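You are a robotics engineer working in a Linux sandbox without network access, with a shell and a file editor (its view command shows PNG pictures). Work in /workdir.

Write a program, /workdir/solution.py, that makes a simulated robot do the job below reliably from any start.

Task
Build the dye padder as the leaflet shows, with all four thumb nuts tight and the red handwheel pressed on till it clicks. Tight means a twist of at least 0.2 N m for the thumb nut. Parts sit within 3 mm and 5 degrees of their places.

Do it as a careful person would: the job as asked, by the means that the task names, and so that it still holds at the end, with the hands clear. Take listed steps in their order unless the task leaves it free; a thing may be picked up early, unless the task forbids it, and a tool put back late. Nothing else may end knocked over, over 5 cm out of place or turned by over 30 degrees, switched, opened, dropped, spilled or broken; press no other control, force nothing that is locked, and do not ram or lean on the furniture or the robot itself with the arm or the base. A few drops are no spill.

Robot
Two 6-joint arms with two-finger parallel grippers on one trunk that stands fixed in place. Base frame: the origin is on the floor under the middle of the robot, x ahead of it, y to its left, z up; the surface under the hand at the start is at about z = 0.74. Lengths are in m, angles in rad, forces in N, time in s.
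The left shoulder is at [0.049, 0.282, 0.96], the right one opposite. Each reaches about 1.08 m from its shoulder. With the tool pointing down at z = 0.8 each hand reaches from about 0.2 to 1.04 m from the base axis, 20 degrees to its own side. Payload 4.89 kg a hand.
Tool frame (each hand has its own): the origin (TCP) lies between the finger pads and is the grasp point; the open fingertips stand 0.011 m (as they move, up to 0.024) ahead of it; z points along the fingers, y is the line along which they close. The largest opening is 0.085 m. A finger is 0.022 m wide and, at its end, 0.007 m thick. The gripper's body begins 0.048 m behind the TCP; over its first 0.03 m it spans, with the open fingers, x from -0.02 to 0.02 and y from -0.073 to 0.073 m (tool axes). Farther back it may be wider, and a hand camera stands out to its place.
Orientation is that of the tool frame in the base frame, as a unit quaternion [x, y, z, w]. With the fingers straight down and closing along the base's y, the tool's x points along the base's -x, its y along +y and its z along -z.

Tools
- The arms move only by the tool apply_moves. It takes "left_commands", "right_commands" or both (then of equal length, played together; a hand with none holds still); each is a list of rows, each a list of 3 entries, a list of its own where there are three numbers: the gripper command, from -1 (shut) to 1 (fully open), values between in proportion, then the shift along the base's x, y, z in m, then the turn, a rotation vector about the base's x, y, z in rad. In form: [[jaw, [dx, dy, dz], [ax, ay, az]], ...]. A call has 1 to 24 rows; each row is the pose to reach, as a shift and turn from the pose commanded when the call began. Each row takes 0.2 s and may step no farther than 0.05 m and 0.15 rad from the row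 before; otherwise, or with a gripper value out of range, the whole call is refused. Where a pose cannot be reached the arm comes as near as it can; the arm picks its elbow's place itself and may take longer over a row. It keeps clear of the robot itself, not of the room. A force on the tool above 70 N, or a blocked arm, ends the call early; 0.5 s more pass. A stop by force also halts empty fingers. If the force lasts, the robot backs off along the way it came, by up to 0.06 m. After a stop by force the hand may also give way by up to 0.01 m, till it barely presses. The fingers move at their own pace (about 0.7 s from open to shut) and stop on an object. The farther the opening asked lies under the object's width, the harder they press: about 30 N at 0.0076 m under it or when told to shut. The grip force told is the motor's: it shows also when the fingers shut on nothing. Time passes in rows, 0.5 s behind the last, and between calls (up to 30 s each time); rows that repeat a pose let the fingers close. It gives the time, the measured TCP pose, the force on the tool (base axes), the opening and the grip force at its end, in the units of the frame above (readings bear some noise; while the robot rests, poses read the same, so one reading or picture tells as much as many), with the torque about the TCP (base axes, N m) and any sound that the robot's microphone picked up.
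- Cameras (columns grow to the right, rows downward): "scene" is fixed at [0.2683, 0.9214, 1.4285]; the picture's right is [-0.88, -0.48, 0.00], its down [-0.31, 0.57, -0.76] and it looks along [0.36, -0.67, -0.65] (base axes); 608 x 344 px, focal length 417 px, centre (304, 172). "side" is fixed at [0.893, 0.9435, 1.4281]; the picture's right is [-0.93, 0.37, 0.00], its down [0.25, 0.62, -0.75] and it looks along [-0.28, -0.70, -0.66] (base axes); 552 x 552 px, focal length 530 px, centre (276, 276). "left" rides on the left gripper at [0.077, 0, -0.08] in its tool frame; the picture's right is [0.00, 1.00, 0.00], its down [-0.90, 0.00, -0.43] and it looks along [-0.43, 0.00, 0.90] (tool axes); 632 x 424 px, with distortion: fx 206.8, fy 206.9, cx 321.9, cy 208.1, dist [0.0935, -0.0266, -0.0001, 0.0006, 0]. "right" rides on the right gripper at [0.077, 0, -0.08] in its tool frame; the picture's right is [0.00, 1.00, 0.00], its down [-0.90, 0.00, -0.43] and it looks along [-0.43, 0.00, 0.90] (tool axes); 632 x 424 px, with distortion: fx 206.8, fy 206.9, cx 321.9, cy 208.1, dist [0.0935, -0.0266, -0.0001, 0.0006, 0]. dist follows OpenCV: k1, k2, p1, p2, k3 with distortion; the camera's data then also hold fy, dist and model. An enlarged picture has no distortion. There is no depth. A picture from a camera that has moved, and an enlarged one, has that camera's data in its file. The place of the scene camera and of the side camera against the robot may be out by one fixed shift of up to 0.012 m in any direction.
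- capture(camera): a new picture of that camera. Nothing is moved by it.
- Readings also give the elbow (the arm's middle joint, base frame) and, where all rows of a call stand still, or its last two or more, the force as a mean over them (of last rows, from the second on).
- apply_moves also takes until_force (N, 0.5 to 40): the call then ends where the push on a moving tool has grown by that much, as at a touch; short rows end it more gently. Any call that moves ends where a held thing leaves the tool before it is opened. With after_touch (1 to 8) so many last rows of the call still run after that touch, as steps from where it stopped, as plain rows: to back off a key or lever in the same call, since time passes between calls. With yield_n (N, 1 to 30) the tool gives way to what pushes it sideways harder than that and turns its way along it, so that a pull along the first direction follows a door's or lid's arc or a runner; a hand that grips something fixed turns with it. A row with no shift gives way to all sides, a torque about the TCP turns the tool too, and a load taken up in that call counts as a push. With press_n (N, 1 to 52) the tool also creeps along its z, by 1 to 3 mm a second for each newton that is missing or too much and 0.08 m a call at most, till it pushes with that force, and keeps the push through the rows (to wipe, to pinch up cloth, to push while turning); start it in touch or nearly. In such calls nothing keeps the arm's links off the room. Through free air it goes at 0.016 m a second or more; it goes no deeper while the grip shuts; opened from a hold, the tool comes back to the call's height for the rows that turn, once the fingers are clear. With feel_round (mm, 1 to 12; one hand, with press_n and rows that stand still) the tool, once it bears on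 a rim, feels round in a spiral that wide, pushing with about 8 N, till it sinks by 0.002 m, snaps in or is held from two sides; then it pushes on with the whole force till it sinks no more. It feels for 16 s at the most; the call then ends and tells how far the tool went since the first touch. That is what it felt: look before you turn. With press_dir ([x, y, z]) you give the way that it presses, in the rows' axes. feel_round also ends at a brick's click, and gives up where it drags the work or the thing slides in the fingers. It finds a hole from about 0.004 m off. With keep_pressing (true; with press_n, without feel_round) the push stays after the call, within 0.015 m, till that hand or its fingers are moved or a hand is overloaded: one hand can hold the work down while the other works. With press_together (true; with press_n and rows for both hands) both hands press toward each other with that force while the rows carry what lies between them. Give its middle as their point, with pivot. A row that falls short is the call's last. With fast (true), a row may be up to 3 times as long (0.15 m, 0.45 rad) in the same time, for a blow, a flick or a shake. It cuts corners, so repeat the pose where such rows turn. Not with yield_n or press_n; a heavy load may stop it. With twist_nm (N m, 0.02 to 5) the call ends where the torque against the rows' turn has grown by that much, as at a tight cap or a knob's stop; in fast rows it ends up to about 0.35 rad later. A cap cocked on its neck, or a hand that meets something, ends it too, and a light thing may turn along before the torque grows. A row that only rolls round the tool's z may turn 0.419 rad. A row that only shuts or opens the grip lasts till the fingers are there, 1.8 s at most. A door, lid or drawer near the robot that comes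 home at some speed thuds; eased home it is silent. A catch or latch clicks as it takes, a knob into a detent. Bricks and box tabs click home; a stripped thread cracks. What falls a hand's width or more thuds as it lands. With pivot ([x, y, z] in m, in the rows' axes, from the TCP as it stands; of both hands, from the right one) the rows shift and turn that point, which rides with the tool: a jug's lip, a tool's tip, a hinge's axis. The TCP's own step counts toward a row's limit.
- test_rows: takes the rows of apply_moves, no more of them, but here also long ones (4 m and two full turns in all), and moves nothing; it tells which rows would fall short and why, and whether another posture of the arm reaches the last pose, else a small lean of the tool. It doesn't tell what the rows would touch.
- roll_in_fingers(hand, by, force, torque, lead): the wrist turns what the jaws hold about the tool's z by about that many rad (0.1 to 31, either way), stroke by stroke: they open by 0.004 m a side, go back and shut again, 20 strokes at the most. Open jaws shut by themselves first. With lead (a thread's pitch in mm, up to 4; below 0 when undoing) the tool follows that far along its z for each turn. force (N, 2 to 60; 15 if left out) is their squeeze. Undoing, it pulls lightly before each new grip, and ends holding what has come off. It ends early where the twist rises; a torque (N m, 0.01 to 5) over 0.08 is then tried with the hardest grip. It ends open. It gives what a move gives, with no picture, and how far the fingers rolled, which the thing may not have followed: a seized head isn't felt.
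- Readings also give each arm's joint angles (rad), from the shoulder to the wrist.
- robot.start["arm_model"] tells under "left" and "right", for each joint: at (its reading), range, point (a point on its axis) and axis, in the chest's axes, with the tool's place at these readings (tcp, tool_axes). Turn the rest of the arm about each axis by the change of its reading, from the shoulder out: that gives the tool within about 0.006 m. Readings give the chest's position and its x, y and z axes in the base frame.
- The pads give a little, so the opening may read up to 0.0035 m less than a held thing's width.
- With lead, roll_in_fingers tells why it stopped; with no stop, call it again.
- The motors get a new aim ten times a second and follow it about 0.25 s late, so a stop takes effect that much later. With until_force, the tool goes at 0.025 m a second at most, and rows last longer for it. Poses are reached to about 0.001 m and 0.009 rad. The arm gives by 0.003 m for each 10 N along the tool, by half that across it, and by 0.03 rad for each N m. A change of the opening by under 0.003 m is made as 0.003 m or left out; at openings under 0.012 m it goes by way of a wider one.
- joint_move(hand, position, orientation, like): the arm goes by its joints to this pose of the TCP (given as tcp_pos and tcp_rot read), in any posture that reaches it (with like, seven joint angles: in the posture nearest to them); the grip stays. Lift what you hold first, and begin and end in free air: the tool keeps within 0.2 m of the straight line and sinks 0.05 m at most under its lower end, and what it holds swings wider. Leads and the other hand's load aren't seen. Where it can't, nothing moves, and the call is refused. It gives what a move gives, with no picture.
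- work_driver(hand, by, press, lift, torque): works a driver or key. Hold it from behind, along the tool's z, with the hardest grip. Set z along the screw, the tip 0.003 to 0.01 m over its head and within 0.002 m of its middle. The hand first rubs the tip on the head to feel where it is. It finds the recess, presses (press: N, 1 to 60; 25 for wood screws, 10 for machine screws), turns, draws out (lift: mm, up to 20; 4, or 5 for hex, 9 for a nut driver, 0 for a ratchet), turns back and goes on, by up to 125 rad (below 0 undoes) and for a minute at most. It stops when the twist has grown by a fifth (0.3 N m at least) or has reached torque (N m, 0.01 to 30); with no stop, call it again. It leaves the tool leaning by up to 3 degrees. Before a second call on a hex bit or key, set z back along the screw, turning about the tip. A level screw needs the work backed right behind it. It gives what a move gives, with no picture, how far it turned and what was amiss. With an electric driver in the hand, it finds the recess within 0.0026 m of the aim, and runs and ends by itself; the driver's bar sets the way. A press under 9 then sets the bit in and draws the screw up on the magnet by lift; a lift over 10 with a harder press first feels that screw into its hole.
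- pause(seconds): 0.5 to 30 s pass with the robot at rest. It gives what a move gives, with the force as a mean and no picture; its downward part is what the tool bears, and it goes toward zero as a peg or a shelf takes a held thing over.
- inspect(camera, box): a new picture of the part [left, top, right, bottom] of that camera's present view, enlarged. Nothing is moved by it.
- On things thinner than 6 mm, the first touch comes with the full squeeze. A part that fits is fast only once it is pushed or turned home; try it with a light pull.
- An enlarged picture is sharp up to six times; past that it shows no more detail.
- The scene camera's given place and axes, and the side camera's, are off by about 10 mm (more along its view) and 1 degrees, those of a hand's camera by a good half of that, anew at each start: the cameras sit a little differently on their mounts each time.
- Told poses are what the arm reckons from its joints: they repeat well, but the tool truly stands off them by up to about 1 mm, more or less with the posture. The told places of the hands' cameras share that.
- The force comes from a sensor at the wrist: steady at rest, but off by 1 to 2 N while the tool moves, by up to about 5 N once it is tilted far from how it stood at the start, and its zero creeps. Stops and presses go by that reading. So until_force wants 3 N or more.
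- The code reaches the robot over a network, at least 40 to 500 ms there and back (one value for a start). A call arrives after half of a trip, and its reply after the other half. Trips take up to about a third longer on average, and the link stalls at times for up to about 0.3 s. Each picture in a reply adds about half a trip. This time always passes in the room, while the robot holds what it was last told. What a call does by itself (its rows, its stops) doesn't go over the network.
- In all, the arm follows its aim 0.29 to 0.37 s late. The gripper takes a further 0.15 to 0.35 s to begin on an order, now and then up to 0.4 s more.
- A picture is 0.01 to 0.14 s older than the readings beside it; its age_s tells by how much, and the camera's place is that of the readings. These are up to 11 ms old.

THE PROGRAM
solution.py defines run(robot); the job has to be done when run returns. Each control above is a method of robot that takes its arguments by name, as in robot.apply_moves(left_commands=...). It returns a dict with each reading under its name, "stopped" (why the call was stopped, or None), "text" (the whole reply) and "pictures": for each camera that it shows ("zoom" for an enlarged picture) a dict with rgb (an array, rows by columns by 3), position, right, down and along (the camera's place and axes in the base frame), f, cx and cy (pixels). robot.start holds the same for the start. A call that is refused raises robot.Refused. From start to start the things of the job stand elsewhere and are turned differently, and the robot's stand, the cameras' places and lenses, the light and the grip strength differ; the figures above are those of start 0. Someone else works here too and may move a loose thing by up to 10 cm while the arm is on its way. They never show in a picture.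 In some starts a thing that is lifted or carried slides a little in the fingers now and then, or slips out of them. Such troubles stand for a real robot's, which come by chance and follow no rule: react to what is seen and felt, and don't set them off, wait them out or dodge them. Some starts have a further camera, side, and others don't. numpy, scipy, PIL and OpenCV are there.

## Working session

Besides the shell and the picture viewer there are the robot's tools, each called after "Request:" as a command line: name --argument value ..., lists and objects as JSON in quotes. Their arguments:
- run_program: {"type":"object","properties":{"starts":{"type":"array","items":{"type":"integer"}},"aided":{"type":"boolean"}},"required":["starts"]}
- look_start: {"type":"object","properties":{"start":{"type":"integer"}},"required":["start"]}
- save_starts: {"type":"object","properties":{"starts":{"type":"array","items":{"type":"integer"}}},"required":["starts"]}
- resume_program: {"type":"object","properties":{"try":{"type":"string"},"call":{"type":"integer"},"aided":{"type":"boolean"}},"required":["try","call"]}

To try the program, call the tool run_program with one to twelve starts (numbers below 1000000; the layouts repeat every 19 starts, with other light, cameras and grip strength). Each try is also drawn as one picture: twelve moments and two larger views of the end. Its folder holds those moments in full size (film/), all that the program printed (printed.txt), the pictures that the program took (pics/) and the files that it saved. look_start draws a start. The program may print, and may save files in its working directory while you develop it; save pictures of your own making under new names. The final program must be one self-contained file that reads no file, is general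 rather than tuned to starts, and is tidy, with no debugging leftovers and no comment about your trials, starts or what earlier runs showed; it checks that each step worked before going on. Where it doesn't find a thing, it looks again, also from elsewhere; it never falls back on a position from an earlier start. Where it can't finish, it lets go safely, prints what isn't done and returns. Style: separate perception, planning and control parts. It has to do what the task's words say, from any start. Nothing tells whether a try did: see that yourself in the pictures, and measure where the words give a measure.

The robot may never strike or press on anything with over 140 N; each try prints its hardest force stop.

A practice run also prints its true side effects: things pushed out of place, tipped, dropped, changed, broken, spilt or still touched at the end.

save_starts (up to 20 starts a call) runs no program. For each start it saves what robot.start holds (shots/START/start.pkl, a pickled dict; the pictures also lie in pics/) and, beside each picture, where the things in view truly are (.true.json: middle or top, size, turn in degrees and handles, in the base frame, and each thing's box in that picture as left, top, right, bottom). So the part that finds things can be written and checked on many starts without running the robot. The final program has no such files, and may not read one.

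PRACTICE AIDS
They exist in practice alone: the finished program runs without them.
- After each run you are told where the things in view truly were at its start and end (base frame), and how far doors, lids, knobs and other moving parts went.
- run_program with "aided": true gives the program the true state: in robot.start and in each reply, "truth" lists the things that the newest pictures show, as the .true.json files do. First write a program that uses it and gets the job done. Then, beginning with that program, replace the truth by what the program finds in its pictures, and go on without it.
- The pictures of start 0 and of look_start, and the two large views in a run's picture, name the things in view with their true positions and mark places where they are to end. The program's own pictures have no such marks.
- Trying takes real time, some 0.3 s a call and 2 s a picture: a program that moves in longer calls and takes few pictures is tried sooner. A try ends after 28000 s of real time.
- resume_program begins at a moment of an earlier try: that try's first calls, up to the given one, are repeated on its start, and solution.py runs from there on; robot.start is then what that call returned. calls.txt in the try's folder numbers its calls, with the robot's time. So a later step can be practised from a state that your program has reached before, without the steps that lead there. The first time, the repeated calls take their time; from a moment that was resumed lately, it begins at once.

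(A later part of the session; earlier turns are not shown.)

```bash
cd /workdir && cat src/60_job.py
```

```text
# ---------------------------------------------------------------------------------------------
# The job
# ---------------------------------------------------------------------------------------------

# Views of the bare table for finding a camera's mount: offset of the spot looked at, yaw, distance, slant.
MOUNT_VIEWS = [((0, 0.06), 0, 0.32, 0.43), ((0, -0.06), 0, 0.32, 0.43), ((0.03, 0), 0, 0.29, 0), ((0, 0.05), 1.2, 0.3, 0),
               ((0, -0.03), 1.5, 0.27, 0.7), ((0, 0), 0, 0.3, 0.85), ((0, 0.04), -1.4, 0.27, 0.5), ((0, -0.05), -1.4, 0.3, 0)]
SURVEY_ROWS = [(0.37, 0.0), (0.56, 0.0), (0.68, 0.3)]
SURVEY_SPANS = {1: np.linspace(0.8, 0.2, 7), -1: np.linspace(-0.4, 0.1, 6)}
VIEW_OFFSETS = np.array([(0, 0, 0), (0.03, 0.04, -0.03), (0.01, -0.04, 0.01)])
TWISTS = (0.022, -0.022, 0)
SHORT_OF_HOME = {BUFFER: 0.028, NUT: 0.011, WHEEL: 0.008}
SOFT_GRIP, NUT_OPENING, NUT_TO_TCP = 1.9 * MM, 38 * MM, 17 * MM


class Builder:
    """Looks at the table and builds the padder, step by step as the leaflet shows."""

    def __init__(self, robot):
        self.scene, self.side, self.failed_side = Scene(), 1, None
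        self.hands = {side: Hand(robot, name) for name, side in SIDES.items()}
        self.mishaps = (Trouble, robot.Refused, ValueError)
        self.begun = self.fastened = False

    # Moving about

    def travel(self, hand, goal):
        plan = plan_carry if hand.held else plan_travel
        hand.move(*plan(self.scene, hand.side, hand.tool, goal, hand.opening, hand.held))

    def park(self, hand):
        rest = tool_pose((0.31, 0.68 * hand.side, 1.1), 0.6 * hand.side)
        if np.linalg.norm(difference(hand.tool, rest)) > 0.02:
            self.travel(hand, rest)

    def use(self, side):
        """The hand on that side, with the other one out of its way."""
        self.park(self.hands[-side])
        self.side = side
        return self.hands[side]

    def hand_for(self, thing):
        """The hand that reaches a thing more easily; if in doubt, the one in use, unless it has just failed."""
        def ease(side):
            spare = min(Arm(side, tool_pose(thing.position)).spare, 0.13)
            return spare + 0.02 * (side == self.side) - 0.08 * (side == self.failed_side)

        return self.use(max(self.hands, key=ease))

    # Looking

    def calibrate(self, hand, offset):
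        middle, pictures = np.array([0.44, 0.08 + 0.3 * hand.side, TABLE_Z]) + offset * [1, 1, 0], []
        for (ahead, aside), yaw, distance, slant in MOUNT_VIEWS:
            tool = tool_pose((0, 0, 0), hand.side * yaw) @ pose(axes=rot(slant * EY))
            camera = tool @ CAMERA_MOUNT
            hand.move(shifted(tool, middle + [ahead, hand.side * aside, 0] - distance * camera[:3, 2] - camera[:3, 3]))
            pictures.append(hand.inspect((166, 50, 476, 258)))
        hand.white = np.median([np.median(picture.rgb, axis=(0, 1)) for picture in pictures], axis=0)
        hand.mount = find_mount(pictures, middle)

    def survey(self, offset):
        """Looks over the whole table, from places that are shifted by offset."""
        rows = []
        for side, span in SURVEY_SPANS.items():
            hand = self.use(side)
            hand.release(FULL_OPENING)
            for row, (x, lean) in enumerate(SURVEY_ROWS):
                tool = tool_pose(offset, 0, -lean * EY)
                tools = [shifted(tool, [x, y, 1.14] - tool[:3, :3] @ CAMERA_MOUNT[:3, 3]) for y in span]
                rows.append(self.tour(hand, tools[::-1] if row % 2 else tools, lambda: hand.inspect((148, 0, 496, 232))))
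        self.scene.read(rows)

    def tour(self, hand, tools, take_picture):
        """Pictures from those of the tool poses that the arm gets to."""
        pictures = []
        for tool in tools:
            with contextlib.suppress(OutOfReach):
                self.travel(hand, tool)
                pictures.append(take_picture())
        return pictures

    def look_closely(self, hand, points):
        if not hand.held:
            hand.release(FULL_OPENING)
        return self.tour(hand, plan_views(self.scene, hand.side, points, hand.held), lambda: hand.look(points, 0.015))

    def locate(self, hand, part):
        """Brings a loose part's pose up to date."""
        found = refind(self.scene, part, self.look_closely(hand, part.hull()))
        if not found:
            raise Trouble(f"the {part.kind.name} is no longer where it was seen")
        part.pose, part.score = found.pose, found.score

    def locate_base(self, hand, pictures, reaches=(6, 3, 1.5, 1)):
        """Brings the base's pose up to date. Tells whether the pictures show it well enough for that."""
        carried = [Thing(hand.held.kind, picture.tool @ hand.held.pose) for picture in pictures if hand.held]
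        found = refit_base(self.scene, pictures, carried, reaches)
        if found:
            self.scene.base.pose = found.pose
        return bool(found)

    def seek_base(self, hand):
        if not self.locate_base(hand, self.look_closely(hand, self.scene.base.hull()), (16, 10, 6, 3, 1.5, 1)):
            raise Trouble("the base is no longer where it was seen")

    def track_held(self, hand, screens=(), shifts=(0,)):
        """Brings the pose of the part in the fingers up to date, as it may have slid or turned. Returns the fit."""
        picture = hand.look(hand.carried().hull(), 0.012)
        found = refit_held(hand.carried(), picture, screens, shifts)
        if found.score < 0.7 and found.seen > 0.3:
            picture = hand.look(hand.carried().hull(), 0.025)
            far = search_held(hand.carried(), picture, screens)
            found = far if far.score > found.score + 0.05 else found
        if found.score > (SURE_SCORE if screens else GOOD_SCORE):
            hand.held.pose = inverse(hand.tool) @ found.pose
        return found

    def locate_held(self, hand):
        if self.track_held(hand).score < GOOD_SCORE:
            raise Trouble(f"the {hand.held.kind.name} does not sit in the fingers as it should")

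    def examine(self, seat):
        """The part that is in a seat or on its way there; None if there is none."""
        seated, shape = self.scene.seated(seat), seat.kind.shape
        hand = self.hand_for(seated)
        farthest = (entry(self.scene, seat), 6 * MM / shape.radius) if len(shape.holes.centres) else (0.015 * EZ, 0)
        for way, tilt in ((0 * EZ, 0), farthest):
            pictures = self.look_closely(hand, np.r_[seated.hull(), seated.hull() + way])
            part = find_seated(self.scene, seat, way, pictures, tilt)
            if part:
                return part
        return None

    # Handling

    def draw_base(self):
        """Draws the base by a post to where both hands reach all of it."""
        for _ in range(5):
            pull = plan_pull(self.scene)
            if not pull:
                return
            hand = self.use(pull[0])
            self.seek_base(hand)
            side, tools = plan_pull(self.scene) or pull
            hand = self.use(side)
            hand.set_jaws(0.024)
            self.travel(hand, drawn_back(tools[0], 0.07))
            if hand.feel(tools[0], 4 * MM):
                hand.move(drawn_back(hand.tool, 0.05))
                raise Trouble("the fingers met something on their way to a post")
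            hand.set_jaws(0)
            grip = inverse(self.scene.base.pose) @ tools[0]
            with contextlib.suppress(Trouble):
                hand.follow(tools[1:])
            self.scene.base.pose = tools[nearest(tools, hand.tool)] @ inverse(grip)
            hand.set_jaws(0.024)
            hand.move(drawn_back(hand.tool, 0.07))
            self.seek_base(hand)

    def take_hold(self, hand, part, transfer):
        grasp = transfer.grasp
        hand.set_jaws(grasp.opening)
        self.travel(hand, drawn_back(transfer.pick, 0.04))
        if hand.feel(transfer.pick, 3 * MM):
            if np.linalg.norm(difference(hand.tool, transfer.pick)[:3]) > 2 * MM:
                hand.move(drawn_back(transfer.pick, 0.04))
                raise Trouble(f"the fingers met something on their way to the {part.kind.name}")
            hand.move(drawn_back(hand.tool, 1.5 * MM))
        if not hand.close(grasp.width - SOFT_GRIP if part.kind is BUFFER else 0) or abs(hand.opening - grasp.width + MM) > 3 * MM:
            hand.set_jaws(grasp.opening)
            hand.move(drawn_back(transfer.pick, 0.04))
            raise Trouble(f"the fingers did not close on the {part.kind.name}")
        self.scene.loose.remove(part)
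        hand.held = Thing(part.kind, inverse(grasp.tool))

    def pick(self, hand, part, transfer):
        self.take_hold(hand, part, transfer)
        hand.move(shifted(hand.tool, 0.04 * EZ), step=0.01)

    def let_go(self, hand, way):
        hand.release(max(hand.opening + 2 * SLACK, 0.014))
        hand.move(shifted(hand.tool, way), step=0.02)

    def set_down(self, hand, goal):
        """Lays the part in the hand on the table, and returns it."""
        self.travel(hand, shifted(goal, 0.04 * EZ) @ inverse(hand.held.pose))
        with contextlib.suppress(Trouble):
            self.locate_held(hand)
        tool = goal @ inverse(hand.held.pose)
        hand.move(shifted(tool, 0.04 * EZ))
        hand.feel(shifted(tool, 6 * MM * EZ), 4 * MM) or hand.feel(shifted(tool, -2 * MM * EZ), 1.5 * MM, 4)
        part = Thing(hand.held.kind, goal)
        self.let_go(hand, 0.04 * EZ)
        self.scene.loose.append(part)
        return part

    def align(self, hand, seat, goal):
        """Holds the part at the start of its way in; goal is in the base's frame."""
        def start(farther):
            way = entry(self.scene, seat)
            return shifted(self.scene.base.pose @ goal, way + farther * unit(way)) @ inverse(hand.held.pose)

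        self.travel(hand, start(0.01))
        self.locate_held(hand)
        if not self.locate_base(hand, [hand.look(self.scene.base.hull(), 0.012)]):
            self.seek_base(hand)
            self.travel(hand, start(0.01))
            self.locate_held(hand)
        for _ in range(3):
            if not can_insert(self.scene, hand.held, hand.opening, seat, self.scene.base.pose @ goal):
                raise Trouble(f"the {hand.held.kind.name} has slid too far in the fingers")
            step = difference(hand.tool, start(0.01))
            if np.linalg.norm(step[:3]) < 4 * MM and np.linalg.norm(step[3:]) < 0.06:
                break
            hand.move(start(0.01))
            self.locate_held(hand)
        hand.move(start(4 * MM))
        hand.tool = hand.reading
        hand.move(start(0))

    def straighten(self, hand, seat, goal):
        """Turns a part that has tipped in the fingers back about its leading end. Tells whether there was need."""
        part, out = hand.carried(), unit(entry(self.scene, seat))
        turn = turn_onto(part.pose[:3, :3] @ goal[:3, :3].T @ out, out)
        if np.linalg.norm(turn) < 0.1:
            return False
        if not can_insert(self.scene, hand.held, hand.opening, seat, goal):
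            raise Trouble(f"the {seat.kind.name} has turned in the fingers")
        end = part.position + out * ((part.hull() - part.position) @ out).min()
        hand.move(pose(end, rot(turn)) @ shifted(hand.tool, -end))
        return True

    def slide(self, hand, seat, goal, home):
        """Slides the part into its seat, feeling round where it catches. Tells whether it came that near to home."""
        way = entry(self.scene, seat)
        out, twists, width = unit(way), list(TWISTS), hand.opening

        def left():
            return (hand.carried().pose - goal)[:3, 3] @ out

        for _ in range(10):
            for end, step in ((np.linalg.norm(way) - 0.011, 1.5), (home + 5 * MM, 4.5), (home - 6 * MM, 1.5)):
                if end < left() and hand.feel(shifted(hand.tool, (end - left()) * out), step * MM, 6):
                    break
            if abs(hand.opening - width) > 5 * MM:
                raise Trouble(f"the {seat.kind.name} has turned in the fingers")
            if left() < home + 0.012 or seat.kind is BUFFER:
                self.track_held(hand, self.scene.things(), np.outer(range(-4, 13, 4), MM * out))
                if self.straighten(hand, seat, goal):
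                    continue
            if left() < home:
                return seat.kind is not WHEEL or self.press(hand)
            before, caught = left(), hand.tool
            hand.feel_round(-out, 2.5 * MM)
            if left() > before - 2 * MM and left() > home:
                if not twists:
                    break
                hand.move(shifted(caught, 2 * MM * out))
                hand.move(nudged(goal, np.r_[left() * out, twists.pop(0) * out]) @ inverse(hand.held.pose))
        return False

    def insert(self, hand, seat, goal):
        """Brings the part in the hand into its seat. One that will neither go in nor come out is let go of."""
        goal = inverse(self.scene.base.pose) @ goal
        for home in (2 * MM, 4 * MM):
            self.align(hand, seat, goal)
            way, start = entry(self.scene, seat), hand.tool
            try:
                if self.slide(hand, seat, self.scene.base.pose @ goal, SHORT_OF_HOME.get(seat.kind, home)):
                    return
                if hand.feel(shifted(hand.tool, (start - hand.tool)[:3, 3] + 0.01 * unit(way)), 4 * MM, 15):
                    raise Trouble(f"the {seat.kind.name} is stuck")
            except Trouble:
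                self.let_go(hand, way)
                raise
        raise Trouble(f"the {seat.kind.name} does not go home")

    def fetch(self, part, seat):
        """Picks up a part in a grasp that suits its seat, after laying it otherwise if need be.

        Returns the hand and the part's goal, or None if the part can't be gripped.
        """
        hand = self.hand_for(part)
        for _ in range(7):
            self.locate(hand, part)
            sides = (hand.side, -hand.side)
            mounting = plan_mounting(self.scene, sides, part, seat)
            transfer = mounting or plan_turning(self.scene, sides, part, seat)
            if not transfer:
                break
            if transfer.side != hand.side:
                hand = self.use(transfer.side)
                continue
            self.pick(hand, part, transfer)
            if mounting:
                return hand, transfer.goal
            part = self.set_down(hand, transfer.goal)
        return None

    def start_thread(self, hand):
        """Turns the nut in the fingers about its own axis, so that its thread takes."""
        nut, grip = hand.carried().position, hand.tool
        stroke = Arm(hand.side, grip).roll + 2.6
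        turns = np.linspace(0, stroke, int(stroke / 0.135) + 2)[1:]
        with contextlib.suppress(OutOfReach):
            hand.follow([pose(nut - turn / (2 * np.pi) * PITCH * EZ, rot(-turn * EZ)) @ shifted(grip, -nut)
                         for turn in turns], twist_nm=NUT_TORQUE / 2)

    def screw_down(self, hand, seat):
        """Turns the nut on a post till it is tight, gripping it squarely and deeply for each run of strokes."""
        for _ in range(6):
            hand.release(NUT_OPENING)
            hand.tool = hand.reading
            hand.move(tool_pose(self.scene.seated(seat).position + NUT_TO_TCP * EZ, lean_and_yaw(hand.tool)[1]))
            stopped = hand.screw(31)
            if stopped:
                self.fastened = "torque asked" in stopped
                break

    def press(self, hand):
        """Pushes the handwheel along its shaft in short steps. Tells whether it clicked."""
        for _ in range(14):
            hand.play([shifted(hand.tool, -1.5 * MM * self.scene.base.pose[:3, 0])])
            self.fastened = "snap" in hand.heard or "click" in hand.heard
            if self.fastened:
                break
        return self.fastened

    def reach_over(self, seat, opening, height):
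        """The hand that suits a seat on a post, brought over that post with its TCP at a height above the seat."""
        seated = self.scene.seated(seat)
        hand = self.hand_for(seated)
        hand.release(opening)
        yaw = Arm(hand.side, tool_pose(seated.position)).heading
        self.travel(hand, tool_pose(seated.position + height * EZ, yaw))
        return hand

    def push_down(self, seat):
        """Pushes a buffer down its post with the fingertips, one on each side of the post."""
        way = entry(self.scene, seat) + 0.012 * EZ
        hand = self.reach_over(seat, 0.012, way[2] + 8 * MM + tip_ahead(0.012))
        over = hand.tool
        hand.feel(shifted(over, -way), 2 * MM, 10)
        hand.move(over)

    def screw_again(self, seat):
        """Tightens a nut that is on its post already."""
        way = entry(self.scene, seat) + 0.025 * EZ
        hand = self.reach_over(seat, NUT_OPENING, way[2] + NUT_TO_TCP)
        try:
            if hand.feel(shifted(hand.tool, -way), 3 * MM):
                raise Trouble("the fingers met something on their way to a thumb nut")
            self.screw_down(hand, seat)
        finally:
            self.let_go(hand, way)

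    def press_again(self, seat, part):
        """Presses home a handwheel that is on its shaft already."""
        side = self.hand_for(part).side
        transfer = plan_mounting(self.scene, (side, -side), part, seat)
        if not transfer:
            raise Trouble("the handwheel can't be gripped again")
        hand = self.use(transfer.side)
        self.take_hold(hand, part, transfer)
        try:
            self.press(hand)
        finally:
            self.let_go(hand, entry(self.scene, seat))

    def bring(self, seat, parts):
        """Puts the first of the parts that can be gripped in the seat."""
        fetched = first(self.fetch(part, seat) for part in parts)
        if not fetched:
            raise Trouble(f"no {seat.kind.name} is to be had")
        hand, goal = fetched
        hand.heard, self.begun, self.fastened = "", True, False
        self.insert(hand, seat, goal)
        try:
            if seat.kind is NUT:
                self.start_thread(hand)
                self.screw_down(hand, seat)
        finally:
            self.let_go(hand, entry(self.scene, seat))

    def mend(self, seat, part):
        """Deals with a part that is at its seat but not home."""
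        straight = part.misfit(self.scene.seated(seat).pose)[1] < 0.15
        if straight and seat.kind in (BUFFER, NUT):
            return self.push_down(seat) if seat.kind is BUFFER else self.screw_again(seat)
        self.scene.loose.append(part)
        return self.press_again(seat, part) if straight and seat.kind is WHEEL else self.bring(seat, [part])

    def is_home(self, seat, part, limit):
        place, out = self.scene.seated(seat).pose, unit(entry(self.scene, seat))
        off, angle = part.position - place[:3, 3], part.misfit(place)[1]
        short, aside = off @ out, np.linalg.norm(np.cross(off, out))
        if seat.kind in (NUT, WHEEL):
            return aside < 4 * MM and angle < 0.12 and (short < 3.5 * MM if self.fastened else seat.kind is WHEEL and short < MM)
        return aside < limit and angle < np.radians(5) and short < limit + 0.6 * MM

    def mount(self, seat):
        """Puts a part in its seat, unless one is there already, and sees to it that it sits as it should."""
        part = self.examine(seat) if self.begun else None
        if part:
            self.scene.loose = [other for other in self.scene.loose if np.linalg.norm(other.middle() - part.middle()) > 0.01]
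        else:
            self.bring(seat, sorted((part for part in self.scene.loose if part.kind is seat.kind), key=score_of)[::-1])
            part = self.examine(seat)
        for limit in (2.2 * MM, 3 * MM, 3 * MM):
            if not part:
                break
            if self.is_home(seat, part, limit):
                self.scene.filled.append(seat)
                self.begun, self.fastened, self.failed_side = False, False, None
                return
            self.mend(seat, part)
            part = self.examine(seat)
        raise Trouble(f"the {seat.kind.name} does not sit in its place")

    def empty_hands(self):
        for hand in self.hands.values():
            if hand.held:
                goal = plan_laying_down(self.scene, hand.side, hand.held, hand.opening, self.scene.empty_seats()[0])
                if goal is None:
                    raise Trouble(f"there is no place to lay the {hand.held.kind.name} down")
                self.set_down(hand, goal)
            elif hand.grips:
                self.let_go(hand, 0.04 * EZ)

    def work(self, offset):
        """Looks at everything anew and does the steps of the leaflet that are left."""
        self.empty_hands()
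        for side, hand in self.hands.items():
            if hand.mount is CAMERA_MOUNT:
                self.calibrate(self.use(side), offset)
        self.survey(offset)
        self.draw_base()
        for seat in self.scene.empty_seats():
            self.mount(seat)

    def withdraw(self):
        with contextlib.suppress(*self.mishaps):
            self.empty_hands()
        for hand in self.hands.values():
            with contextlib.suppress(*self.mishaps):
                self.park(hand)

    def build(self):
        """Works till all is done or one step has failed too often. Returns the seats that are still empty."""
        setbacks = []
        while len(setbacks) < 24 and setbacks.count(len(self.scene.filled)) < 7:
            try:
                self.work(VIEW_OFFSETS[len(setbacks) % len(VIEW_OFFSETS)])
                break
            except self.mishaps as mishap:
                print(f"Setback: {mishap}.")
                setbacks.append(len(self.scene.filled))
                self.failed_side = self.side
        self.withdraw()
        return self.scene.empty_seats()


def run(robot):
    left_over = Builder(robot).build()
    if left_over:
        print("Not done:", ", ".join(seat.kind.name for seat in left_over))
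    else:
        print("The padder is built.")
```

```bash
cd /workdir && cat src/39_scene.py src/40_paths.py
```

```text
def refind(scene, part, pictures):
    """A part near where it was last seen, also if it lies in another way there; None if it is gone."""
    kind, screens = part.kind, scene.things(part)
    fits = [fit(way, pictures, screens, leeway=kind.leeway) for way in both_ways(part)]
    best = max(fits + hunt(kind, spots_round(part, 0.02), pictures, screens), key=score_of)
    best = fit(best, pictures, screens, (2, 1), kind.leeway)
    floor = TABLE_Z + TRAY_HEIGHT * any(tray.distance(best.middle() * [1, 1, 0] + TABLE_Z * EZ) < MM for tray in scene.trays)
    best.pose = shifted(best.pose, np.clip(floor - best.hull()[:, 2].min(), 0, 5 * MM) * EZ)
    return best if best.score > GOOD_SCORE and best.seen > 0.35 else None


def refit_base(scene, pictures, screens, reaches=(6, 3, 1.5, 1)):
    """The base near where it was last seen, or None if the pictures do not show it there."""
    found = fit(scene.base, pictures, scene.things(scene.base) + screens, reaches, FLAT)
    return found if found.score > 0.62 and found.seen > 0.15 else None


def find_seated(scene, seat, way, pictures, tilt=0.0):
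    """The part that is in a seat or along way from it, straight or cocked by about tilt; or None.

    Also brings the base's pose up to date.
    """
    scene.base.pose = (refit_base(scene, pictures, [scene.seated(seat)]) or scene.base).pose
    shifts = np.linspace(0 * way, way, int(np.linalg.norm(way) / 0.007) + 1)
    steps = [np.r_[shift, 0, 0, 0] for shift in shifts]
    if tilt:
        lever = -scene.seated(seat).hull()[:, 2].min() + scene.seated(seat).position[2]
        steps += [np.r_[shift + tilt * lever * level(angle), tilt * level(angle + np.pi / 2)]
                  for shift in shifts[-3:] for angle in np.arange(6) * np.pi / 3]
    guesses = [guess for step in steps for guess in both_ways(Thing(seat.kind, nudged(scene.seated(seat).pose, step)))]
    part = max((fit(guess, pictures, scene.things(), (6, 3, 1.5, 1)) for guess in guesses), key=score_of)
    return part if part.score > SURE_SCORE and part.seen > 0.15 else None


def refit_held(part, picture, screens, shifts):
    """A part in the fingers; it is taken to have moved there no farther than the picture speaks for."""
    def fitted(shift, leeway):
        guess = Thing(part.kind, shifted(part.pose, shift))
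        return fit(guess, [picture], screens, (4, 2, 1), leeway, picture.tool[:3, :3])

    fits = [fitted(0, HELD_FAST), fitted(0, HELD_LIGHTLY), max((fitted(shift, IN_HAND) for shift in shifts), key=score_of)]
    return next(found for found in fits if found.score > max(map(score_of, fits)) - 0.05)


def search_held(part, picture, screens):
    """A part that has slid or turned far in the fingers."""
    axes = picture.tool[:3, :3]
    moves = itertools.product((-0.008, 0, 0.008), (-0.008, 0, 0.008, 0.016), (-0.3, 0, 0.3))
    guesses = [Thing(part.kind, nudged(part.pose, np.r_[axes @ (x, 0, z), turn * axes[:, 1]])) for x, z, turn in moves]
    return max((fit(guess, [picture], screens, (6, 3, 1.5, 1), IN_HAND, axes) for guess in guesses), key=score_of)


def tray_on(plate, pictures):
    """The tray whose pegs or saddles show on that plate."""
    return max((fit(way, best_views(pictures, plate.position, 8), (), (1.5,), FLAT / 30)
                for kind in (PEG_TRAY, SADDLE_TRAY) for way in both_ways(Thing(kind, plate.pose))),
               key=score_of)


def highest_around(heights, radius):
    size = 2 * round(radius / MAP_CELL) + 1
    return cv2.dilate(heights, cv2.getStructuringElement(cv2.MORPH_ELLIPSE, (size, size)))


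class Scene:
    """What is known of the table and the things on it. ground holds the heights of all that has no model."""

    def __init__(self):
        self.table = np.ones(MAP_SHAPE, bool)
        self.ground = self.high_ground = np.full(MAP_SHAPE, TABLE_Z)
        self.base, self.trays, self.loose, self.filled = None, [], [], []

    def seated(self, seat):
        return Thing(seat.kind, self.base.pose @ seat.pose)

    def empty_seats(self):
        return LEAFLET[len(self.filled):]

    def padder(self):
        return [self.base] + [self.seated(seat) for seat in self.filled] if self.base else []

    def things(self, without=None):
        return [thing for thing in self.padder() + self.trays + self.loose if thing is not without]

    def without(self, part):
        """The scene as it is once a loose part has been taken up."""
        scene = copy.copy(self)
        scene.loose = [other for other in self.loose if other is not part]
        return scene

    def read(self, rows):
        """Finds everything anew in rows of pictures that were taken side by side."""
        pictures = [picture for row in rows for picture in row]
        heights = height_map([pair for row in rows for pair in zip(row, row[1:])])
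        leaflet = find_leaflet(heights)
        self.table = table_top(heights)
        region = self.table & (leaflet == 0)
        bases = find_plates(BASE, PLATE * MM, pictures, region, [])
        if not bases:
            raise Trouble("the base is not to be seen")
        self.base = bases[0]
        plates = find_plates(TRAY, TRAY_HEIGHT, pictures, region, self.padder())[:2]
        self.trays = [tray_on(plate, pictures) for plate in plates]
        self.loose = find_parts({seat.kind for seat in self.empty_seats()}, pictures, region, self.padder() + plates)
        known = self.things() + [self.seated(seat) for seat in self.empty_seats()[:1]]
        rest = np.where(footprint(known, 12 * MM), 0, heights).astype(np.float32)
        rest = ndimage.grey_opening(np.where(rest > TABLE_Z + 7 * MM, rest, TABLE_Z), 3)
        self.ground = np.maximum(highest_around(rest, 3 * MM), highest_around(leaflet, 10 * MM))
        self.high_ground = highest_around(self.ground, 0.05)

    def gaps(self, body, enough, without=None):
        """The distances, up to enough, from a moving body to the ground and to each thing."""
        points = body.hull()
        yield (points[:, 2] - self.ground[map_cells(points)]).min()
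        for thing in self.things(without):
            yield body.gap(thing, enough)

    def suits(self, arm, spare=0.0):
        """Whether an arm reaches its pose with its wrist clear of everything, and with that much to spare."""
        room = 0.07 + spare / 3
        low = arm.joints[arm.joints[:, 2] < TABLE_Z + POST_TOP * MM + room]
        return (arm.spare > spare and np.all(arm.joints[:, 2] > self.high_ground[map_cells(arm.joints)] + room)
                and (not len(low) or all(thing.distance(low).min() > room for thing in self.things())))

    def room(self, things):
        """For each map cell: how far it is from those things, from what has no model and from the table's edge."""
        free = self.table & (self.ground < TABLE_Z + 4 * MM) & ~footprint(things)
        return cv2.distanceTransform(free.astype(np.uint8), cv2.DIST_L2, 5) * MAP_CELL


# ---------------------------------------------------------------------------------------------
# Planning: paths and views
# ---------------------------------------------------------------------------------------------

TRAVEL_MARGIN = 0.018
OVER_TROUGH = Solids(box((-80, 80), (-85, 70), (0, 600)))
BYPASSES = [0.17 * (level(n * np.pi / 4) + EZ) for n in range(8)]


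def drawn_back(tool, distance):
    return shifted(tool, -distance * tool[:3, 2])


def between(side, start, goal, step, turn=0.135):
    """Tool poses on the straight way to the goal; the wrist rolls the way round that its range allows."""
    ends = []
    for tool in (start, goal):
        arm, (lean, yaw) = Arm(side, tool), lean_and_yaw(tool)
        ends.append(np.r_[tool[:3, 3], lean, arm.heading + arm.roll + wrap(yaw - arm.heading - arm.roll)])
    way = ends[1] - ends[0]
    count = int(max(np.linalg.norm(way[:3]) / step, (np.linalg.norm(way[3:6]) + abs(way[6])) / turn)) + 1
    return [tool_pose(row[:3], row[6], row[3:6]) for row in np.linspace(*ends, count + 1)[1:]]


def tool_gaps(scene, tool, opening, held, enough):
    """The distances from the gripper and from what it holds to everything else."""
    yield from scene.gaps(gripper(tool, opening), enough)
    if held:
        yield from scene.gaps(Thing(held.kind, tool @ held.pose), enough)


def has_room(scene, side, tool, opening, held):
    return scene.suits(Arm(side, tool)) and min(tool_gaps(scene, tool, opening, held, TRAVEL_MARGIN)) >= TRAVEL_MARGIN


def plan_travel(scene, side, start, goal, opening, held):
    """Corners of a clear path: straight if that will do, else over the things and, if need be, nearer the robot."""
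    def gaps(tool):
        return tool_gaps(scene, tool, opening, held, TRAVEL_MARGIN)

    def is_clear(first, second, margin):
        return all(scene.suits(Arm(side, tool)) and all(gap >= margin for gap in gaps(tool))
                   for tool in between(side, first, second, 0.02))

    def over(end, height, margin):
        inward = unit((arm_root(side) - end[:3, 3]) * [1, 1, 0])
        for shift, lean in ((0, 0), (0.05, 0), (0.12, 0), (0, 0.3), (0.05, 0.3), (0.12, 0.3)):
            top = nudged(end, np.r_[max(height - end[2, 3], 0) * EZ + shift * inward, lean * np.cross(EZ, inward)])
            if is_clear(end, top, margin):
                return top
        return None

    if is_clear(start, goal, TRAVEL_MARGIN - 3 * MM):
        return [goal]
    margins = [min(gaps(end)) - 2 * MM for end in (start, goal)]
    for margin in (TRAVEL_MARGIN - 3 * MM, max(min(margins), 3 * MM)):
        for height in np.arange(max(start[2, 3], goal[2, 3]), 1.15, 0.03):
            corners = [over(end, height, min(least, margin)) for end, least in zip((start, goal), margins)]
            if all(corner is not None for corner in corners) and is_clear(*corners, margin):
                return corners + [goal]
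    raise OutOfReach("there is no clear way for the arm")


def plan_carry(scene, side, start, goal, opening, held):
    """Like plan_travel, but round the trough where that can be done: a part that falls in there is hard to get out."""
    def spots(route):
        return np.array([apply(inverse(scene.base.pose) @ tool, held.position) for tool in route])

    def avoids_trough(route):
        return OVER_TROUGH.distance(np.linspace(spots(route[:-1]), spots(route[1:]), 60)).min() > 0

    stops = [shifted(goal, scene.base.position + spot - apply(goal, held.position)) for spot in BYPASSES]
    stops = [tool for tool in stops if has_room(scene, side, tool, opening, held)]
    routes = [[start, *via, goal] for count in range(3) for via in itertools.permutations(stops, count)]
    routes.sort(key=lambda route: np.linalg.norm(np.diff(spots(route), axis=0), axis=1).sum())
    for route in itertools.islice(filter(avoids_trough, routes), 4):
        with contextlib.suppress(OutOfReach):
            return [corner for leg in zip(route, route[1:]) for corner in plan_travel(scene, side, *leg, opening, held)]
    return plan_travel(scene, side, start, goal, opening, held)


def plan_views(scene, side, points, held):
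    """Up to three tool poses from which the hand's camera sees the points from near by and from different sides."""
    middle, best = (points.min(0) + points.max(0)) / 2, []
    distance = 0.15 + 0.8 * np.linalg.norm(points - middle, axis=1).max()
    for farther, turn, lean in itertools.product((0, 0.04, 0.1), (0, 0.5, -0.5, 1, -1), (0, 0.35)):
        yaw = Arm(side, tool_pose(middle)).heading + turn
        axes = tool_pose((0, 0, 0), yaw, -lean * level(yaw + np.pi / 2))[:3, :3]
        tools = [pose(middle - axes @ ((distance + farther) * unit(sight) + CAMERA_MOUNT[:3, 3]), axes)
                 for sight in ((-0.1, -0.45, 1), (-0.5, 0, 1), (-0.1, 0.45, 1))]
        best = max(best, [tool for tool in tools if has_room(scene, side, tool, FULL_OPENING, held)], key=len)
        if len(best) == 3:
            break
    return best
```

```bash
cd /workdir && cat src/00_head.py src/10_geometry.py src/15_shapes.py src/18_things.py src/20_robot.py src/25_parts.py
```

```text
"""Builds the dye padder of the leaflet with a two-armed robot.

Parts of this file: geometry, models of the things, perception, planning, control, the job.
Lengths are in m, angles in rad, forces in N. A pose is a 4 x 4 matrix in the robot's base frame.
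"""
import contextlib
import copy
import functools
import itertools
from typing import NamedTuple

import cv2
import numpy as np
from scipy import fft, ndimage
from scipy.optimize import least_squares
from scipy.spatial.transform import Rotation

MM = 0.001
TABLE_Z = 0.74
EX, EY, EZ = np.eye(3)


class Trouble(Exception):
    """A step did not work out."""


class OutOfReach(Trouble):
    """The arm does not get to a pose."""


def first(results):
    return next(filter(None, results), None)


# ---------------------------------------------------------------------------------------------
# Geometry
# ---------------------------------------------------------------------------------------------

DOWN = np.diag([-1.0, 1.0, -1.0])


def unit(v):
    v = np.asarray(v, float)
    return v / np.maximum(np.linalg.norm(v, axis=-1, keepdims=True), 1e-12)


def dot(a, b):
    return np.sum(a * b, axis=-1)


def wrap(angle):
    return (angle + np.pi) % (2 * np.pi) - np.pi


def rot(vector):
    return cv2.Rodrigues(np.asarray(vector, float))[0]


def rotvec(matrix):
    return Rotation.from_matrix(matrix[:3, :3]).as_rotvec()


def pose(position=(0, 0, 0), axes=None):
    T = np.eye(4)
    T[:3, 3] = position
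    if axes is not None:
        T[:3, :3] = axes
    return T


def inverse(T):
    return pose(-T[:3, :3].T @ T[:3, 3], T[:3, :3].T)


def apply(T, points):
    return np.asarray(points, float) @ T[:3, :3].T + T[:3, 3]


def shifted(T, shift):
    return pose(T[:3, 3] + shift, T[:3, :3])


def nudged(T, step):
    """T shifted by step[:3] and turned about its own origin by step[3:], both in the base's axes."""
    return pose(T[:3, 3] + step[:3], rot(step[3:]) @ T[:3, :3])


def difference(A, B):
    """The step that nudges A to B."""
    return np.r_[B[:3, 3] - A[:3, 3], rotvec(B[:3, :3] @ A[:3, :3].T)]


def nearest(poses, T):
    """The index of the pose that is nearest to T."""
    return int(np.argmin([np.linalg.norm(difference(T, other) * [3, 3, 3, 1, 1, 1]) for other in poses]))


def angle_between(a, b):
    return np.arctan2(np.linalg.norm(np.cross(a, b)), np.dot(a, b))


def turn_onto(a, b):
    """The rotation vector of the shortest turn from direction a to direction b."""
    axis = np.cross(a, b)
    if np.linalg.norm(axis) < 1e-9 and np.dot(a, b) < 0:
        axis = np.cross(a, EX if abs(a[0]) < 0.9 else EY)
    return unit(axis) * angle_between(a, b)


def heading(v):
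    return np.arctan2(v[1], v[0])


def level(angle):
    return np.array([np.cos(angle), np.sin(angle), 0.0])


def tool_pose(position, yaw=0.0, lean=(0, 0, 0)):
    """The tool pointing down, turned by yaw and then leant by a rotation vector."""
    return pose(position, rot(lean) @ rot(yaw * EZ) @ DOWN)


def lean_and_yaw(T):
    lean = turn_onto(-EZ, T[:3, 2])
    return lean, heading(rot(-lean) @ -T[:3, 0])




def box(x, y, z):
    """A box between the given bounds, in mm."""
    bounds = np.sort([x, y, z], axis=1) * MM
    return np.r_[bounds.mean(1), np.ptp(bounds, axis=1) / 2, 0]


def rod(radius, z, x=0, y=0):
    """A cylinder along z between the given heights, in mm."""
    return np.r_[np.array([x, y, np.mean(z), radius, radius, np.ptp(z) / 2]) * MM, 1]


class Solids:
    """A union of boxes and cylinders that lie along the axes of one frame."""

    def __init__(self, solids):
        solids = np.reshape(solids, (-1, 7))
        self.centres, self.halves, self.round = solids[:, :3], solids[:, 3:6], solids[:, 6] > 0

    def distance(self, points):
        nearest = np.full(points.shape[:-1], np.inf)
        for centre, half, is_round in zip(self.centres, self.halves, self.round):
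            x, y, z = (np.abs(points[..., k] - centre[k]) for k in range(3))
            out = [np.hypot(x, y) - half[0], z - half[2]] if is_round else [x - half[0], y - half[1], z - half[2]]
            inside = np.minimum(np.max(out, axis=0), 0)
            nearest = np.minimum(nearest, np.sqrt(sum(np.maximum(d, 0) ** 2 for d in out)) + inside)
        return nearest

    def hides(self, points, eye, grow):
        """Which points cannot be seen from eye when all solids are grown by that much."""
        start, way, half = points[:, None] - self.centres, (eye - points)[:, None] + 1e-9, self.halves + grow
        first, second = (-half - start) / way, (half - start) / way
        enter, leave = np.minimum(first, second).max(-1), np.maximum(first, second).min(-1)
        a, b = (way[..., :2] ** 2).sum(-1), (start * way)[..., :2].sum(-1)
        root = np.sqrt(np.maximum(b * b - a * ((start[..., :2] ** 2).sum(-1) - half[:, 0] ** 2), 0))
        enter = np.where(self.round, np.maximum(enter, (-b - root) / a), enter)
        leave = np.where(self.round, np.minimum(leave, (-b + root) / a), leave)
        return np.any((leave > enter) & (leave > 0) & (enter < 1), axis=1)

    def edges(self, spacing):
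        """Points on all edges, each with the normals of the two faces that meet there."""
        rows = []
        for centre, half, is_round in zip(self.centres, self.halves, self.round):
            if is_round:
                for angle in np.linspace(0, 2 * np.pi, max(12, int(2 * np.pi * half[0] / spacing)), endpoint=False):
                    rows += [(centre + half * (level(angle) + end), level(angle), end) for end in (EZ, -EZ)]
                continue
            for (along, a, b), i, j in itertools.product(((EX, EY, EZ), (EY, EZ, EX), (EZ, EX, EY)), (-1, 1), (-1, 1)):
                rows += [(centre + half * (t * along + i * a + j * b), i * a, j * b)
                         for t in spread(2 * half @ along, spacing)]
        return np.reshape(rows, (-1, 3, 3))


def spread(length, spacing):
    """Evenly spread places between -1 and 1, about spacing apart on that length."""
    count = max(1, round(length / spacing))
    return (2 * np.arange(count) + 1) / count - 1


class Shape(Solids):
    """Solids with holes, and the lines by which they show in a picture. Bare solids lack the thing's colour."""

    def __init__(self, solids, holes=(), spacing=3, chamfer=0.0, bare=()):
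        super().__init__([*solids, *bare])
        self.holes, self.bare, self.chamfer = Solids(holes), Solids(bare), chamfer * MM
        low, high = (self.centres - self.halves).min(0), (self.centres + self.halves).max(0)
        self.middle, self.half = (low + high) / 2, (high - low) / 2
        self.corners = np.array(list(itertools.product(*zip(low, high))))
        self.radius = np.linalg.norm(self.corners, axis=1).max()
        edges = np.concatenate([self.edges(spacing * MM), self.holes.edges(spacing * MM) * [[1], [-1], [1]]])
        filled = sum(self.contains(edges[:, 0] + 0.2 * MM * (i * edges[:, 1] + j * edges[:, 2])).astype(int)
                     for i in (-1, 1) for j in (-1, 1))
        self.hull = edges[filled == 1, 0]
        self.lines, self.convex = edges[filled % 2 == 1], filled[filled % 2 == 1] == 1
        self.cores = np.reshape([(*(centre + t * half[2] * EZ), half[0])
                                 for centre, half in zip(self.centres[self.round], self.halves[self.round])
                                 for t in spread(2 * half[2], spacing * MM)], (-1, 4))

    def contains(self, points):
        return (self.distance(points) < 0) & (self.holes.distance(points) > 0)

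    def is_coloured(self, points):
        return self.bare.distance(points) > MM

    def outline(self, eye):
        """The edge points seen from eye, the ways across the edges, and which of them part the thing from behind."""
        points, first, second = self.lines.transpose(1, 0, 2)
        sight = unit(eye - points)
        along = np.cross(first, second)
        across = unit(np.cross(along, sight))
        across *= np.where(dot(across, first + second) < 0, -1, 1)[:, None]
        facing = np.stack([dot(first, sight), dot(second, sight)])
        border = self.convex & (facing.min(0) < 0)
        bulge = border * np.abs(dot(across, first - second))
        points = points + (self.convex * self.chamfer / 2)[:, None] * (bulge[:, None] * across - first - second)
        usable = (facing.max(0) > 0.1) & (np.abs(dot(along, sight)) < 0.95)
        rows = [(points[usable], across[usable], border[usable])]

        towards = (eye - self.cores[:, :3]) * [1, 1, 0]
        share = np.minimum(self.cores[:, 3] / (np.linalg.norm(towards, axis=1) + 1e-9), 1)[:, None]
        usable = np.abs(unit(eye - self.cores[:, :3])[:, 2]) < 0.97
        for side in (-1, 1):
            across = share * unit(towards) + side * np.sqrt(1 - share ** 2) * np.cross(EZ, unit(towards))
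            rows.append(((self.cores[:, :3] + self.cores[:, 3:] * across)[usable], across[usable], usable[usable]))
        points, across, border = (np.concatenate(column) for column in zip(*rows))
        seen = ~self.hides(points, eye, -0.2 * MM - self.chamfer)
        return points[seen], across[seen], border[seen]


FREE = np.array([0.05, 0.05, 0.05, 1, 1, 1])
FLAT = np.array([0.05, 0.05, 0.0003, 0.001, 0.001, 1])
IN_HAND = np.array([0.01, 0.001, 0.01, 0.03, 0.5, 0.03])
HELD_FAST = np.array([0.0002, 0.0005, 0.0002, 0.01, 0.01, 0.01])
HELD_LIGHTLY = np.array([0.0006, 0.0005, 0.0006, 0.01, 0.05, 0.01])
PINNED = np.array([0.05, 0.05, 1e-5, 1e-4, 1e-4, 1])


class Kind:
    """One sort of thing.

    rests are the ways it can lie, alike the axes of half turns that leave it the same, and pinches its pairs of
    faces for the fingers, each as a box between them and the axis across it. A round thing's axis is its z.
    """

    def __init__(self, name, shape, rests=(), colour=None, alike=(), is_round=False, pinches=(), leeway=FREE):
        self.name, self.shape, self.rests, self.colour, self.is_round = name, shape, rests, colour, is_round
        self.pinches, self.leeway = pinches, leeway
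        self.alike = [np.eye(4)] + [pose(axes=rot(np.pi * axis)) for axis in alike]


class Thing:
    """A thing at a pose.

    A fit adds how well it matched the pictures, in all and across its weakest way, and which part of it was seen.
    """

    def __init__(self, kind, place):
        self.kind, self.pose, self.score, self.weakest, self.seen = kind, place, 0.0, 0.0, 0.0

    @property
    def position(self):
        return self.pose[:3, 3]

    def middle(self):
        return apply(self.pose, self.kind.shape.middle)

    def hull(self):
        return apply(self.pose, self.kind.shape.hull)

    def is_near(self, point, distance):
        return np.linalg.norm(point - self.position) < distance + self.kind.shape.radius

    def distance(self, points):
        return self.kind.shape.distance(apply(inverse(self.pose), points))

    def gap(self, other, enough):
        """The distance between two things, up to enough; below zero where they overlap."""
        if other.is_near(self.position, self.kind.shape.radius + enough):
            for a, b in ((self, other), (other, self)):
                points = apply(inverse(a.pose) @ b.pose, b.kind.shape.hull)
                near = points[np.all(np.abs(points - a.kind.shape.middle) < a.kind.shape.half + enough, axis=1)]
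                if len(near):
                    enough = min(enough, a.kind.shape.distance(near).min())
        return enough

    def misfit(self, place):
        """How far and by what angle the thing is off a pose, counting poses that look the same as one."""
        angles = [angle_between(T[:3, 2], place[:3, 2]) if self.kind.is_round
                  else np.linalg.norm(difference(T, place)[3:]) for T in self.pose @ self.kind.alike]
        return np.linalg.norm(self.position - place[:3, 3]), min(angles)


# ---------------------------------------------------------------------------------------------
# Models: the robot
# ---------------------------------------------------------------------------------------------

SIDES = {"left": 1, "right": -1}
FULL_OPENING = 0.0853
CAMERA_MOUNT = pose([0.077, 0, -0.08], np.array([[0, 1, 0], [-0.9026, 0, -0.4305], [-0.4305, 0, 0.9026]]).T)
CAMERA_TIP = np.array([0.1, 0, -0.1])
SIGHT = unit(0.02 * EZ - CAMERA_MOUNT[:3, 3])


def tip_ahead(opening):
    """How far the fingertips stand ahead of the TCP."""
    return np.sqrt(0.0575 ** 2 - (0.037 - (FULL_OPENING - opening) / 2) ** 2) - 0.033


def finger_solids(opening):
    """The boxes that make up both fingers and their links, in the tool's frame."""
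    half, tip = opening / 2 / MM, tip_ahead(opening) / MM
    solids = [((-11, 11), (half, half + 7), (tip - 38, tip)), ((-11, 11), (half + 6, half + 13), (tip - 42, tip - 7)),
              ((-15, 15), (half + 1, half + 14), (tip - 52, tip - 38))]
    for width, start, end in ((19.5, (half + 7.5, tip - 45), (13, -77)), (13, (half + 12, tip - 47), (half + 25, tip - 51)),
                              (13, (half + 25, tip - 51), (55 + half / 5, -64 - half / 2))):
        solids += [((-width, width), (y - 6, y + 6), (z - 6, z + 6)) for y, z in np.linspace(start, end, 4)]
    return [box(x, np.multiply(side, y), z) for x, y, z in solids for side in (-1, 1)]


@functools.cache
def gripper_kind(millimetres, whole):
    body = [box((-20, 20), (-24, 24), (-84, -48)), box((-20, 20), (-50, 50), (-102, -70)), rod(40, (-200, -100)),
            box((-55, 0), (-18, 18), (-121, -84)), box((20, 70), (-14, 14), (-126, -98)),
            box((62, 101), (-14, 14), (-117, -83))]
    return Kind("gripper", Shape(finger_solids(millimetres * MM) + (body if whole else []), spacing=6))


def gripper(tool, opening, whole=True):
    """The gripper with its camera, or its fingers alone, as a thing."""
    return Thing(gripper_kind(round(opening / MM), whole), tool)


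def arm_root(side):
    return np.array([0.06, 0.42 * side, 0.96])


class Arm:
    """How an arm stands, elbow up, with its tool at a pose. spare is how far it is from the limits of its reach."""

    def __init__(self, side, tool):
        root, wrist = arm_root(side), tool[:3, 3] - 0.242 * tool[:3, 2]
        radius = np.linalg.norm((wrist - root)[:2])
        self.heading = heading(wrist - root) + side * np.arcsin(min(1.0, 0.134 / radius))
        left = level(self.heading + np.pi / 2)
        outward = np.cross(tool[:3, 2], left)
        knuckle = wrist - 0.1 * unit(outward)
        self.span = np.hypot((knuckle - root) @ level(self.heading), knuckle[2] - root[2])
        self.roll = np.arctan2(np.cross(outward, tool[:3, 0]) @ tool[:3, 2], -outward @ tool[:3, 0])
        self.joints = np.array([wrist, knuckle, knuckle + 0.13 * side * left])
        ahead = min(x - max(0.6 * (-side * y - 0.05), least * (side * y < 0))
                    for (x, y, _), least in ((wrist, 0.06), (tool[:3, 3], 0)))
        to_other_shoulder = np.linalg.norm(apply(tool, CAMERA_TIP)[:2] - (0.19, -0.37 * side))
        self.spare = min(self.span - 0.22, 0.81 - self.span, (2.9 - abs(self.roll)) / 5, radius - 0.22,
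                         (np.linalg.norm(outward) - 0.4) / 5, ahead - 0.2, to_other_shoulder - 0.115)


# ---------------------------------------------------------------------------------------------
# Models: the padder's parts
# ---------------------------------------------------------------------------------------------

UPRIGHT, ON_SIDE, ON_END, UPSIDE_DOWN = np.eye(3), rot(np.pi / 2 * EY), rot(np.pi / 2 * EX), rot(np.pi * EY)
POST_X, POST_GAP, ROLLER_Y, POST_TOP, PLATE = 85, 28, 17.5, 140, 12
POSTS = [(x, ROLLER_Y + y) for x in (-POST_X, POST_X) for y in (-POST_GAP, POST_GAP)]
TROUGH_Y, SEAT_Y = -6.5, -29.7
PITCH, TRAY_HEIGHT = 1.25 * MM, 8 * MM


def block_kind(name, colour, height, notch_below, notch_above):
    top, side = height / 2, (-9.9, 9.9)
    shape = Shape([box(side, (-39.85, -5.5), (-top, top)), box(side, (5.5, 39.85), (-top, top)),
                   box(side, (-6, 6), (5.1 * notch_below - top, top - 5.1 * notch_above))],
                  [rod(4.6, (-top, top), y=y) for y in (-POST_GAP, POST_GAP)], chamfer=0.5)
    even = notch_below == notch_above
    return Kind(name, shape, [UPRIGHT, ON_SIDE, ON_END] + [UPSIDE_DOWN] * (not even), colour, [EZ] + [EX, EY] * even,
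                pinches=[(box((-10, 10), (-40, 40), (-top, top)), axis) for axis in range(3)])


def round_kind(name, colour, shape, rests, even, radius, length, leeway=FREE):
    """A round thing that is gripped across a part of that radius and length."""
    pinch = box((-radius / 3, radius / 3), (-radius, radius), (-length / 2, length / 2))
    return Kind(name, shape, rests, colour, [EX] * even, True, [(pinch, 1)], leeway)


def roller_kind(colour, long_end):
    shape = Shape([rod(20, (-64, 64))], spacing=4, chamfer=0.3, bare=[rod(8, (-74, 74)), rod(5, (-97, long_end))])
    return round_kind(f"{colour} roller", colour, shape, [ON_SIDE], long_end == 97, 20, 128)


BASE = Kind("base", Shape(
    [box((-103, 103), (-77.5, 77.5), (0, PLATE))]
    + [box((-50, 50), y, (PLATE, PLATE + 3)) for y in ((53, 58), (-71, -66))]
    + [box((side * 75, side * 80), (-58, -35), (PLATE, PLATE + 3)) for side in (-1, 1)]
    + [rod(4, (PLATE, POST_TOP), x, y) for x, y in POSTS], spacing=6), [UPRIGHT], leeway=FLAT)
TRAY_PLATE = box((-135, 135), (-140, 140), (0, 8))
TRAY = Kind("tray", Shape([TRAY_PLATE], spacing=12), [UPRIGHT], alike=[EZ], leeway=FLAT)
PEG_TRAY = Kind("peg tray", Shape(
    [TRAY_PLATE, rod(4, (8, 18), -90, -100)] + [rod(3, (8, 18), -90, y) for y in (-30, 20, 70, 120)]
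    + [rod(3, (8, 16), -15, y) for y in (-105, -35, 35, 105)], spacing=12), leeway=FLAT)
SADDLE_TRAY = Kind("saddle tray", Shape(
    [TRAY_PLATE] + [box((x - 13, x + 13), (y - 4, y + 4), (8, 25)) for x in (-110, -42) for y in (-85, 85)]
    + [box((x - 4, x + 4), (y - 2.5, y + 2.5), (8, 15)) for x in (20, 110) for y in (-99, -81)], spacing=6), leeway=FLAT)
TROUGH = Kind("trough", Shape(
    [box((-66, 66), (-51, 51), (-12, -10)), box((-73, 73), (-58, 58), (-10.2, -7))]
    + [solid for side in (-1, 1) for solid in (
        box((-73, 73), (side * 55.2, side * 58), (-7, 12)), box((side * 70.2, side * 73), (-58, 58), (-7, 12)),
        box((side * 58, side * 70.2), (SEAT_Y - 10.5, SEAT_Y - 6.6), (-7, 9)),
        box((side * 58, side * 70.2), (SEAT_Y + 6.6, SEAT_Y + 10.5), (-7, 9)),
        box((side * 58, side * 70.2), (SEAT_Y - 6.6, SEAT_Y + 6.6), (-7, -2)))], spacing=6), [UPRIGHT], "yellow",
    pinches=[(box((-40, 40), (side * 55, side * 58), (-7, 12)), 1) for side in (-1, 1)])
BAR = round_kind("dip bar", None, Shape([rod(6, (-67.7, 67.7))], spacing=4), [ON_SIDE], True, 6, 100, PINNED)
BOTTOM_BLOCK = block_kind("bottom block", "black", 36, False, True)
DOUBLE_BLOCK = block_kind("double block", "blue", 40, True, True)
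CAP_BLOCK = block_kind("cap block", "green", 18, True, False)
BLACK_ROLLER = roller_kind("black", 118)
ORANGE_ROLLER = roller_kind("orange", 97)
BUFFER = round_kind("spring buffer", "yellow", Shape([rod(9, (-10, 10))], [rod(5.3, (-10, 10))], 2, 0.5),
                    [UPRIGHT, ON_SIDE], True, 9, 20)
NUT = round_kind("thumb nut", "yellow", Shape([rod(12.7, (-4.7, 5)), rod(8.3, (-9, -4.7))], [rod(5, (-9, 5))], 2, 0.5),
                 [UPRIGHT, ON_SIDE, UPSIDE_DOWN, rot(0.8 * EY)], False, 12.8, 10)
WHEEL = round_kind("handwheel", "red", Shape([rod(27.5, (-5.3, 6)), rod(11.5, (-20, -5.3))], [rod(5.2, (-20, -6))], 3, 1.0),
                   [UPRIGHT, ON_SIDE, UPSIDE_DOWN, rot(0.68 * EY)], False, 27.5, 12)


class Seat(NamedTuple):
    """A part's place in the finished padder, in the frame of its base."""
    kind: Kind
    pose: np.ndarray


def seats(kind, spots, height, axes=UPRIGHT):
    return [Seat(kind, pose(np.array([x, y, height]) * MM, axes)) for x, y in spots]


BEARINGS = [(-POST_X, ROLLER_Y), (POST_X, ROLLER_Y)]
LEAFLET = (seats(TROUGH, [(0, TROUGH_Y)], 24) + seats(BAR, [(0, TROUGH_Y + SEAT_Y)], 28, ON_SIDE)
           + seats(BOTTOM_BLOCK, BEARINGS, 30) + seats(BLACK_ROLLER, [(0, ROLLER_Y)], 48, ON_SIDE)
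           + seats(DOUBLE_BLOCK, BEARINGS, 68) + seats(ORANGE_ROLLER, [(0, ROLLER_Y)], 88, ON_SIDE)
           + seats(CAP_BLOCK, BEARINGS, 97) + seats(BUFFER, POSTS, 116) + seats(NUT, POSTS, 135)
           + seats(WHEEL, [(125, ROLLER_Y)], 48, ON_SIDE))
PARTS = list(dict.fromkeys(seat.kind for seat in LEAFLET))
```

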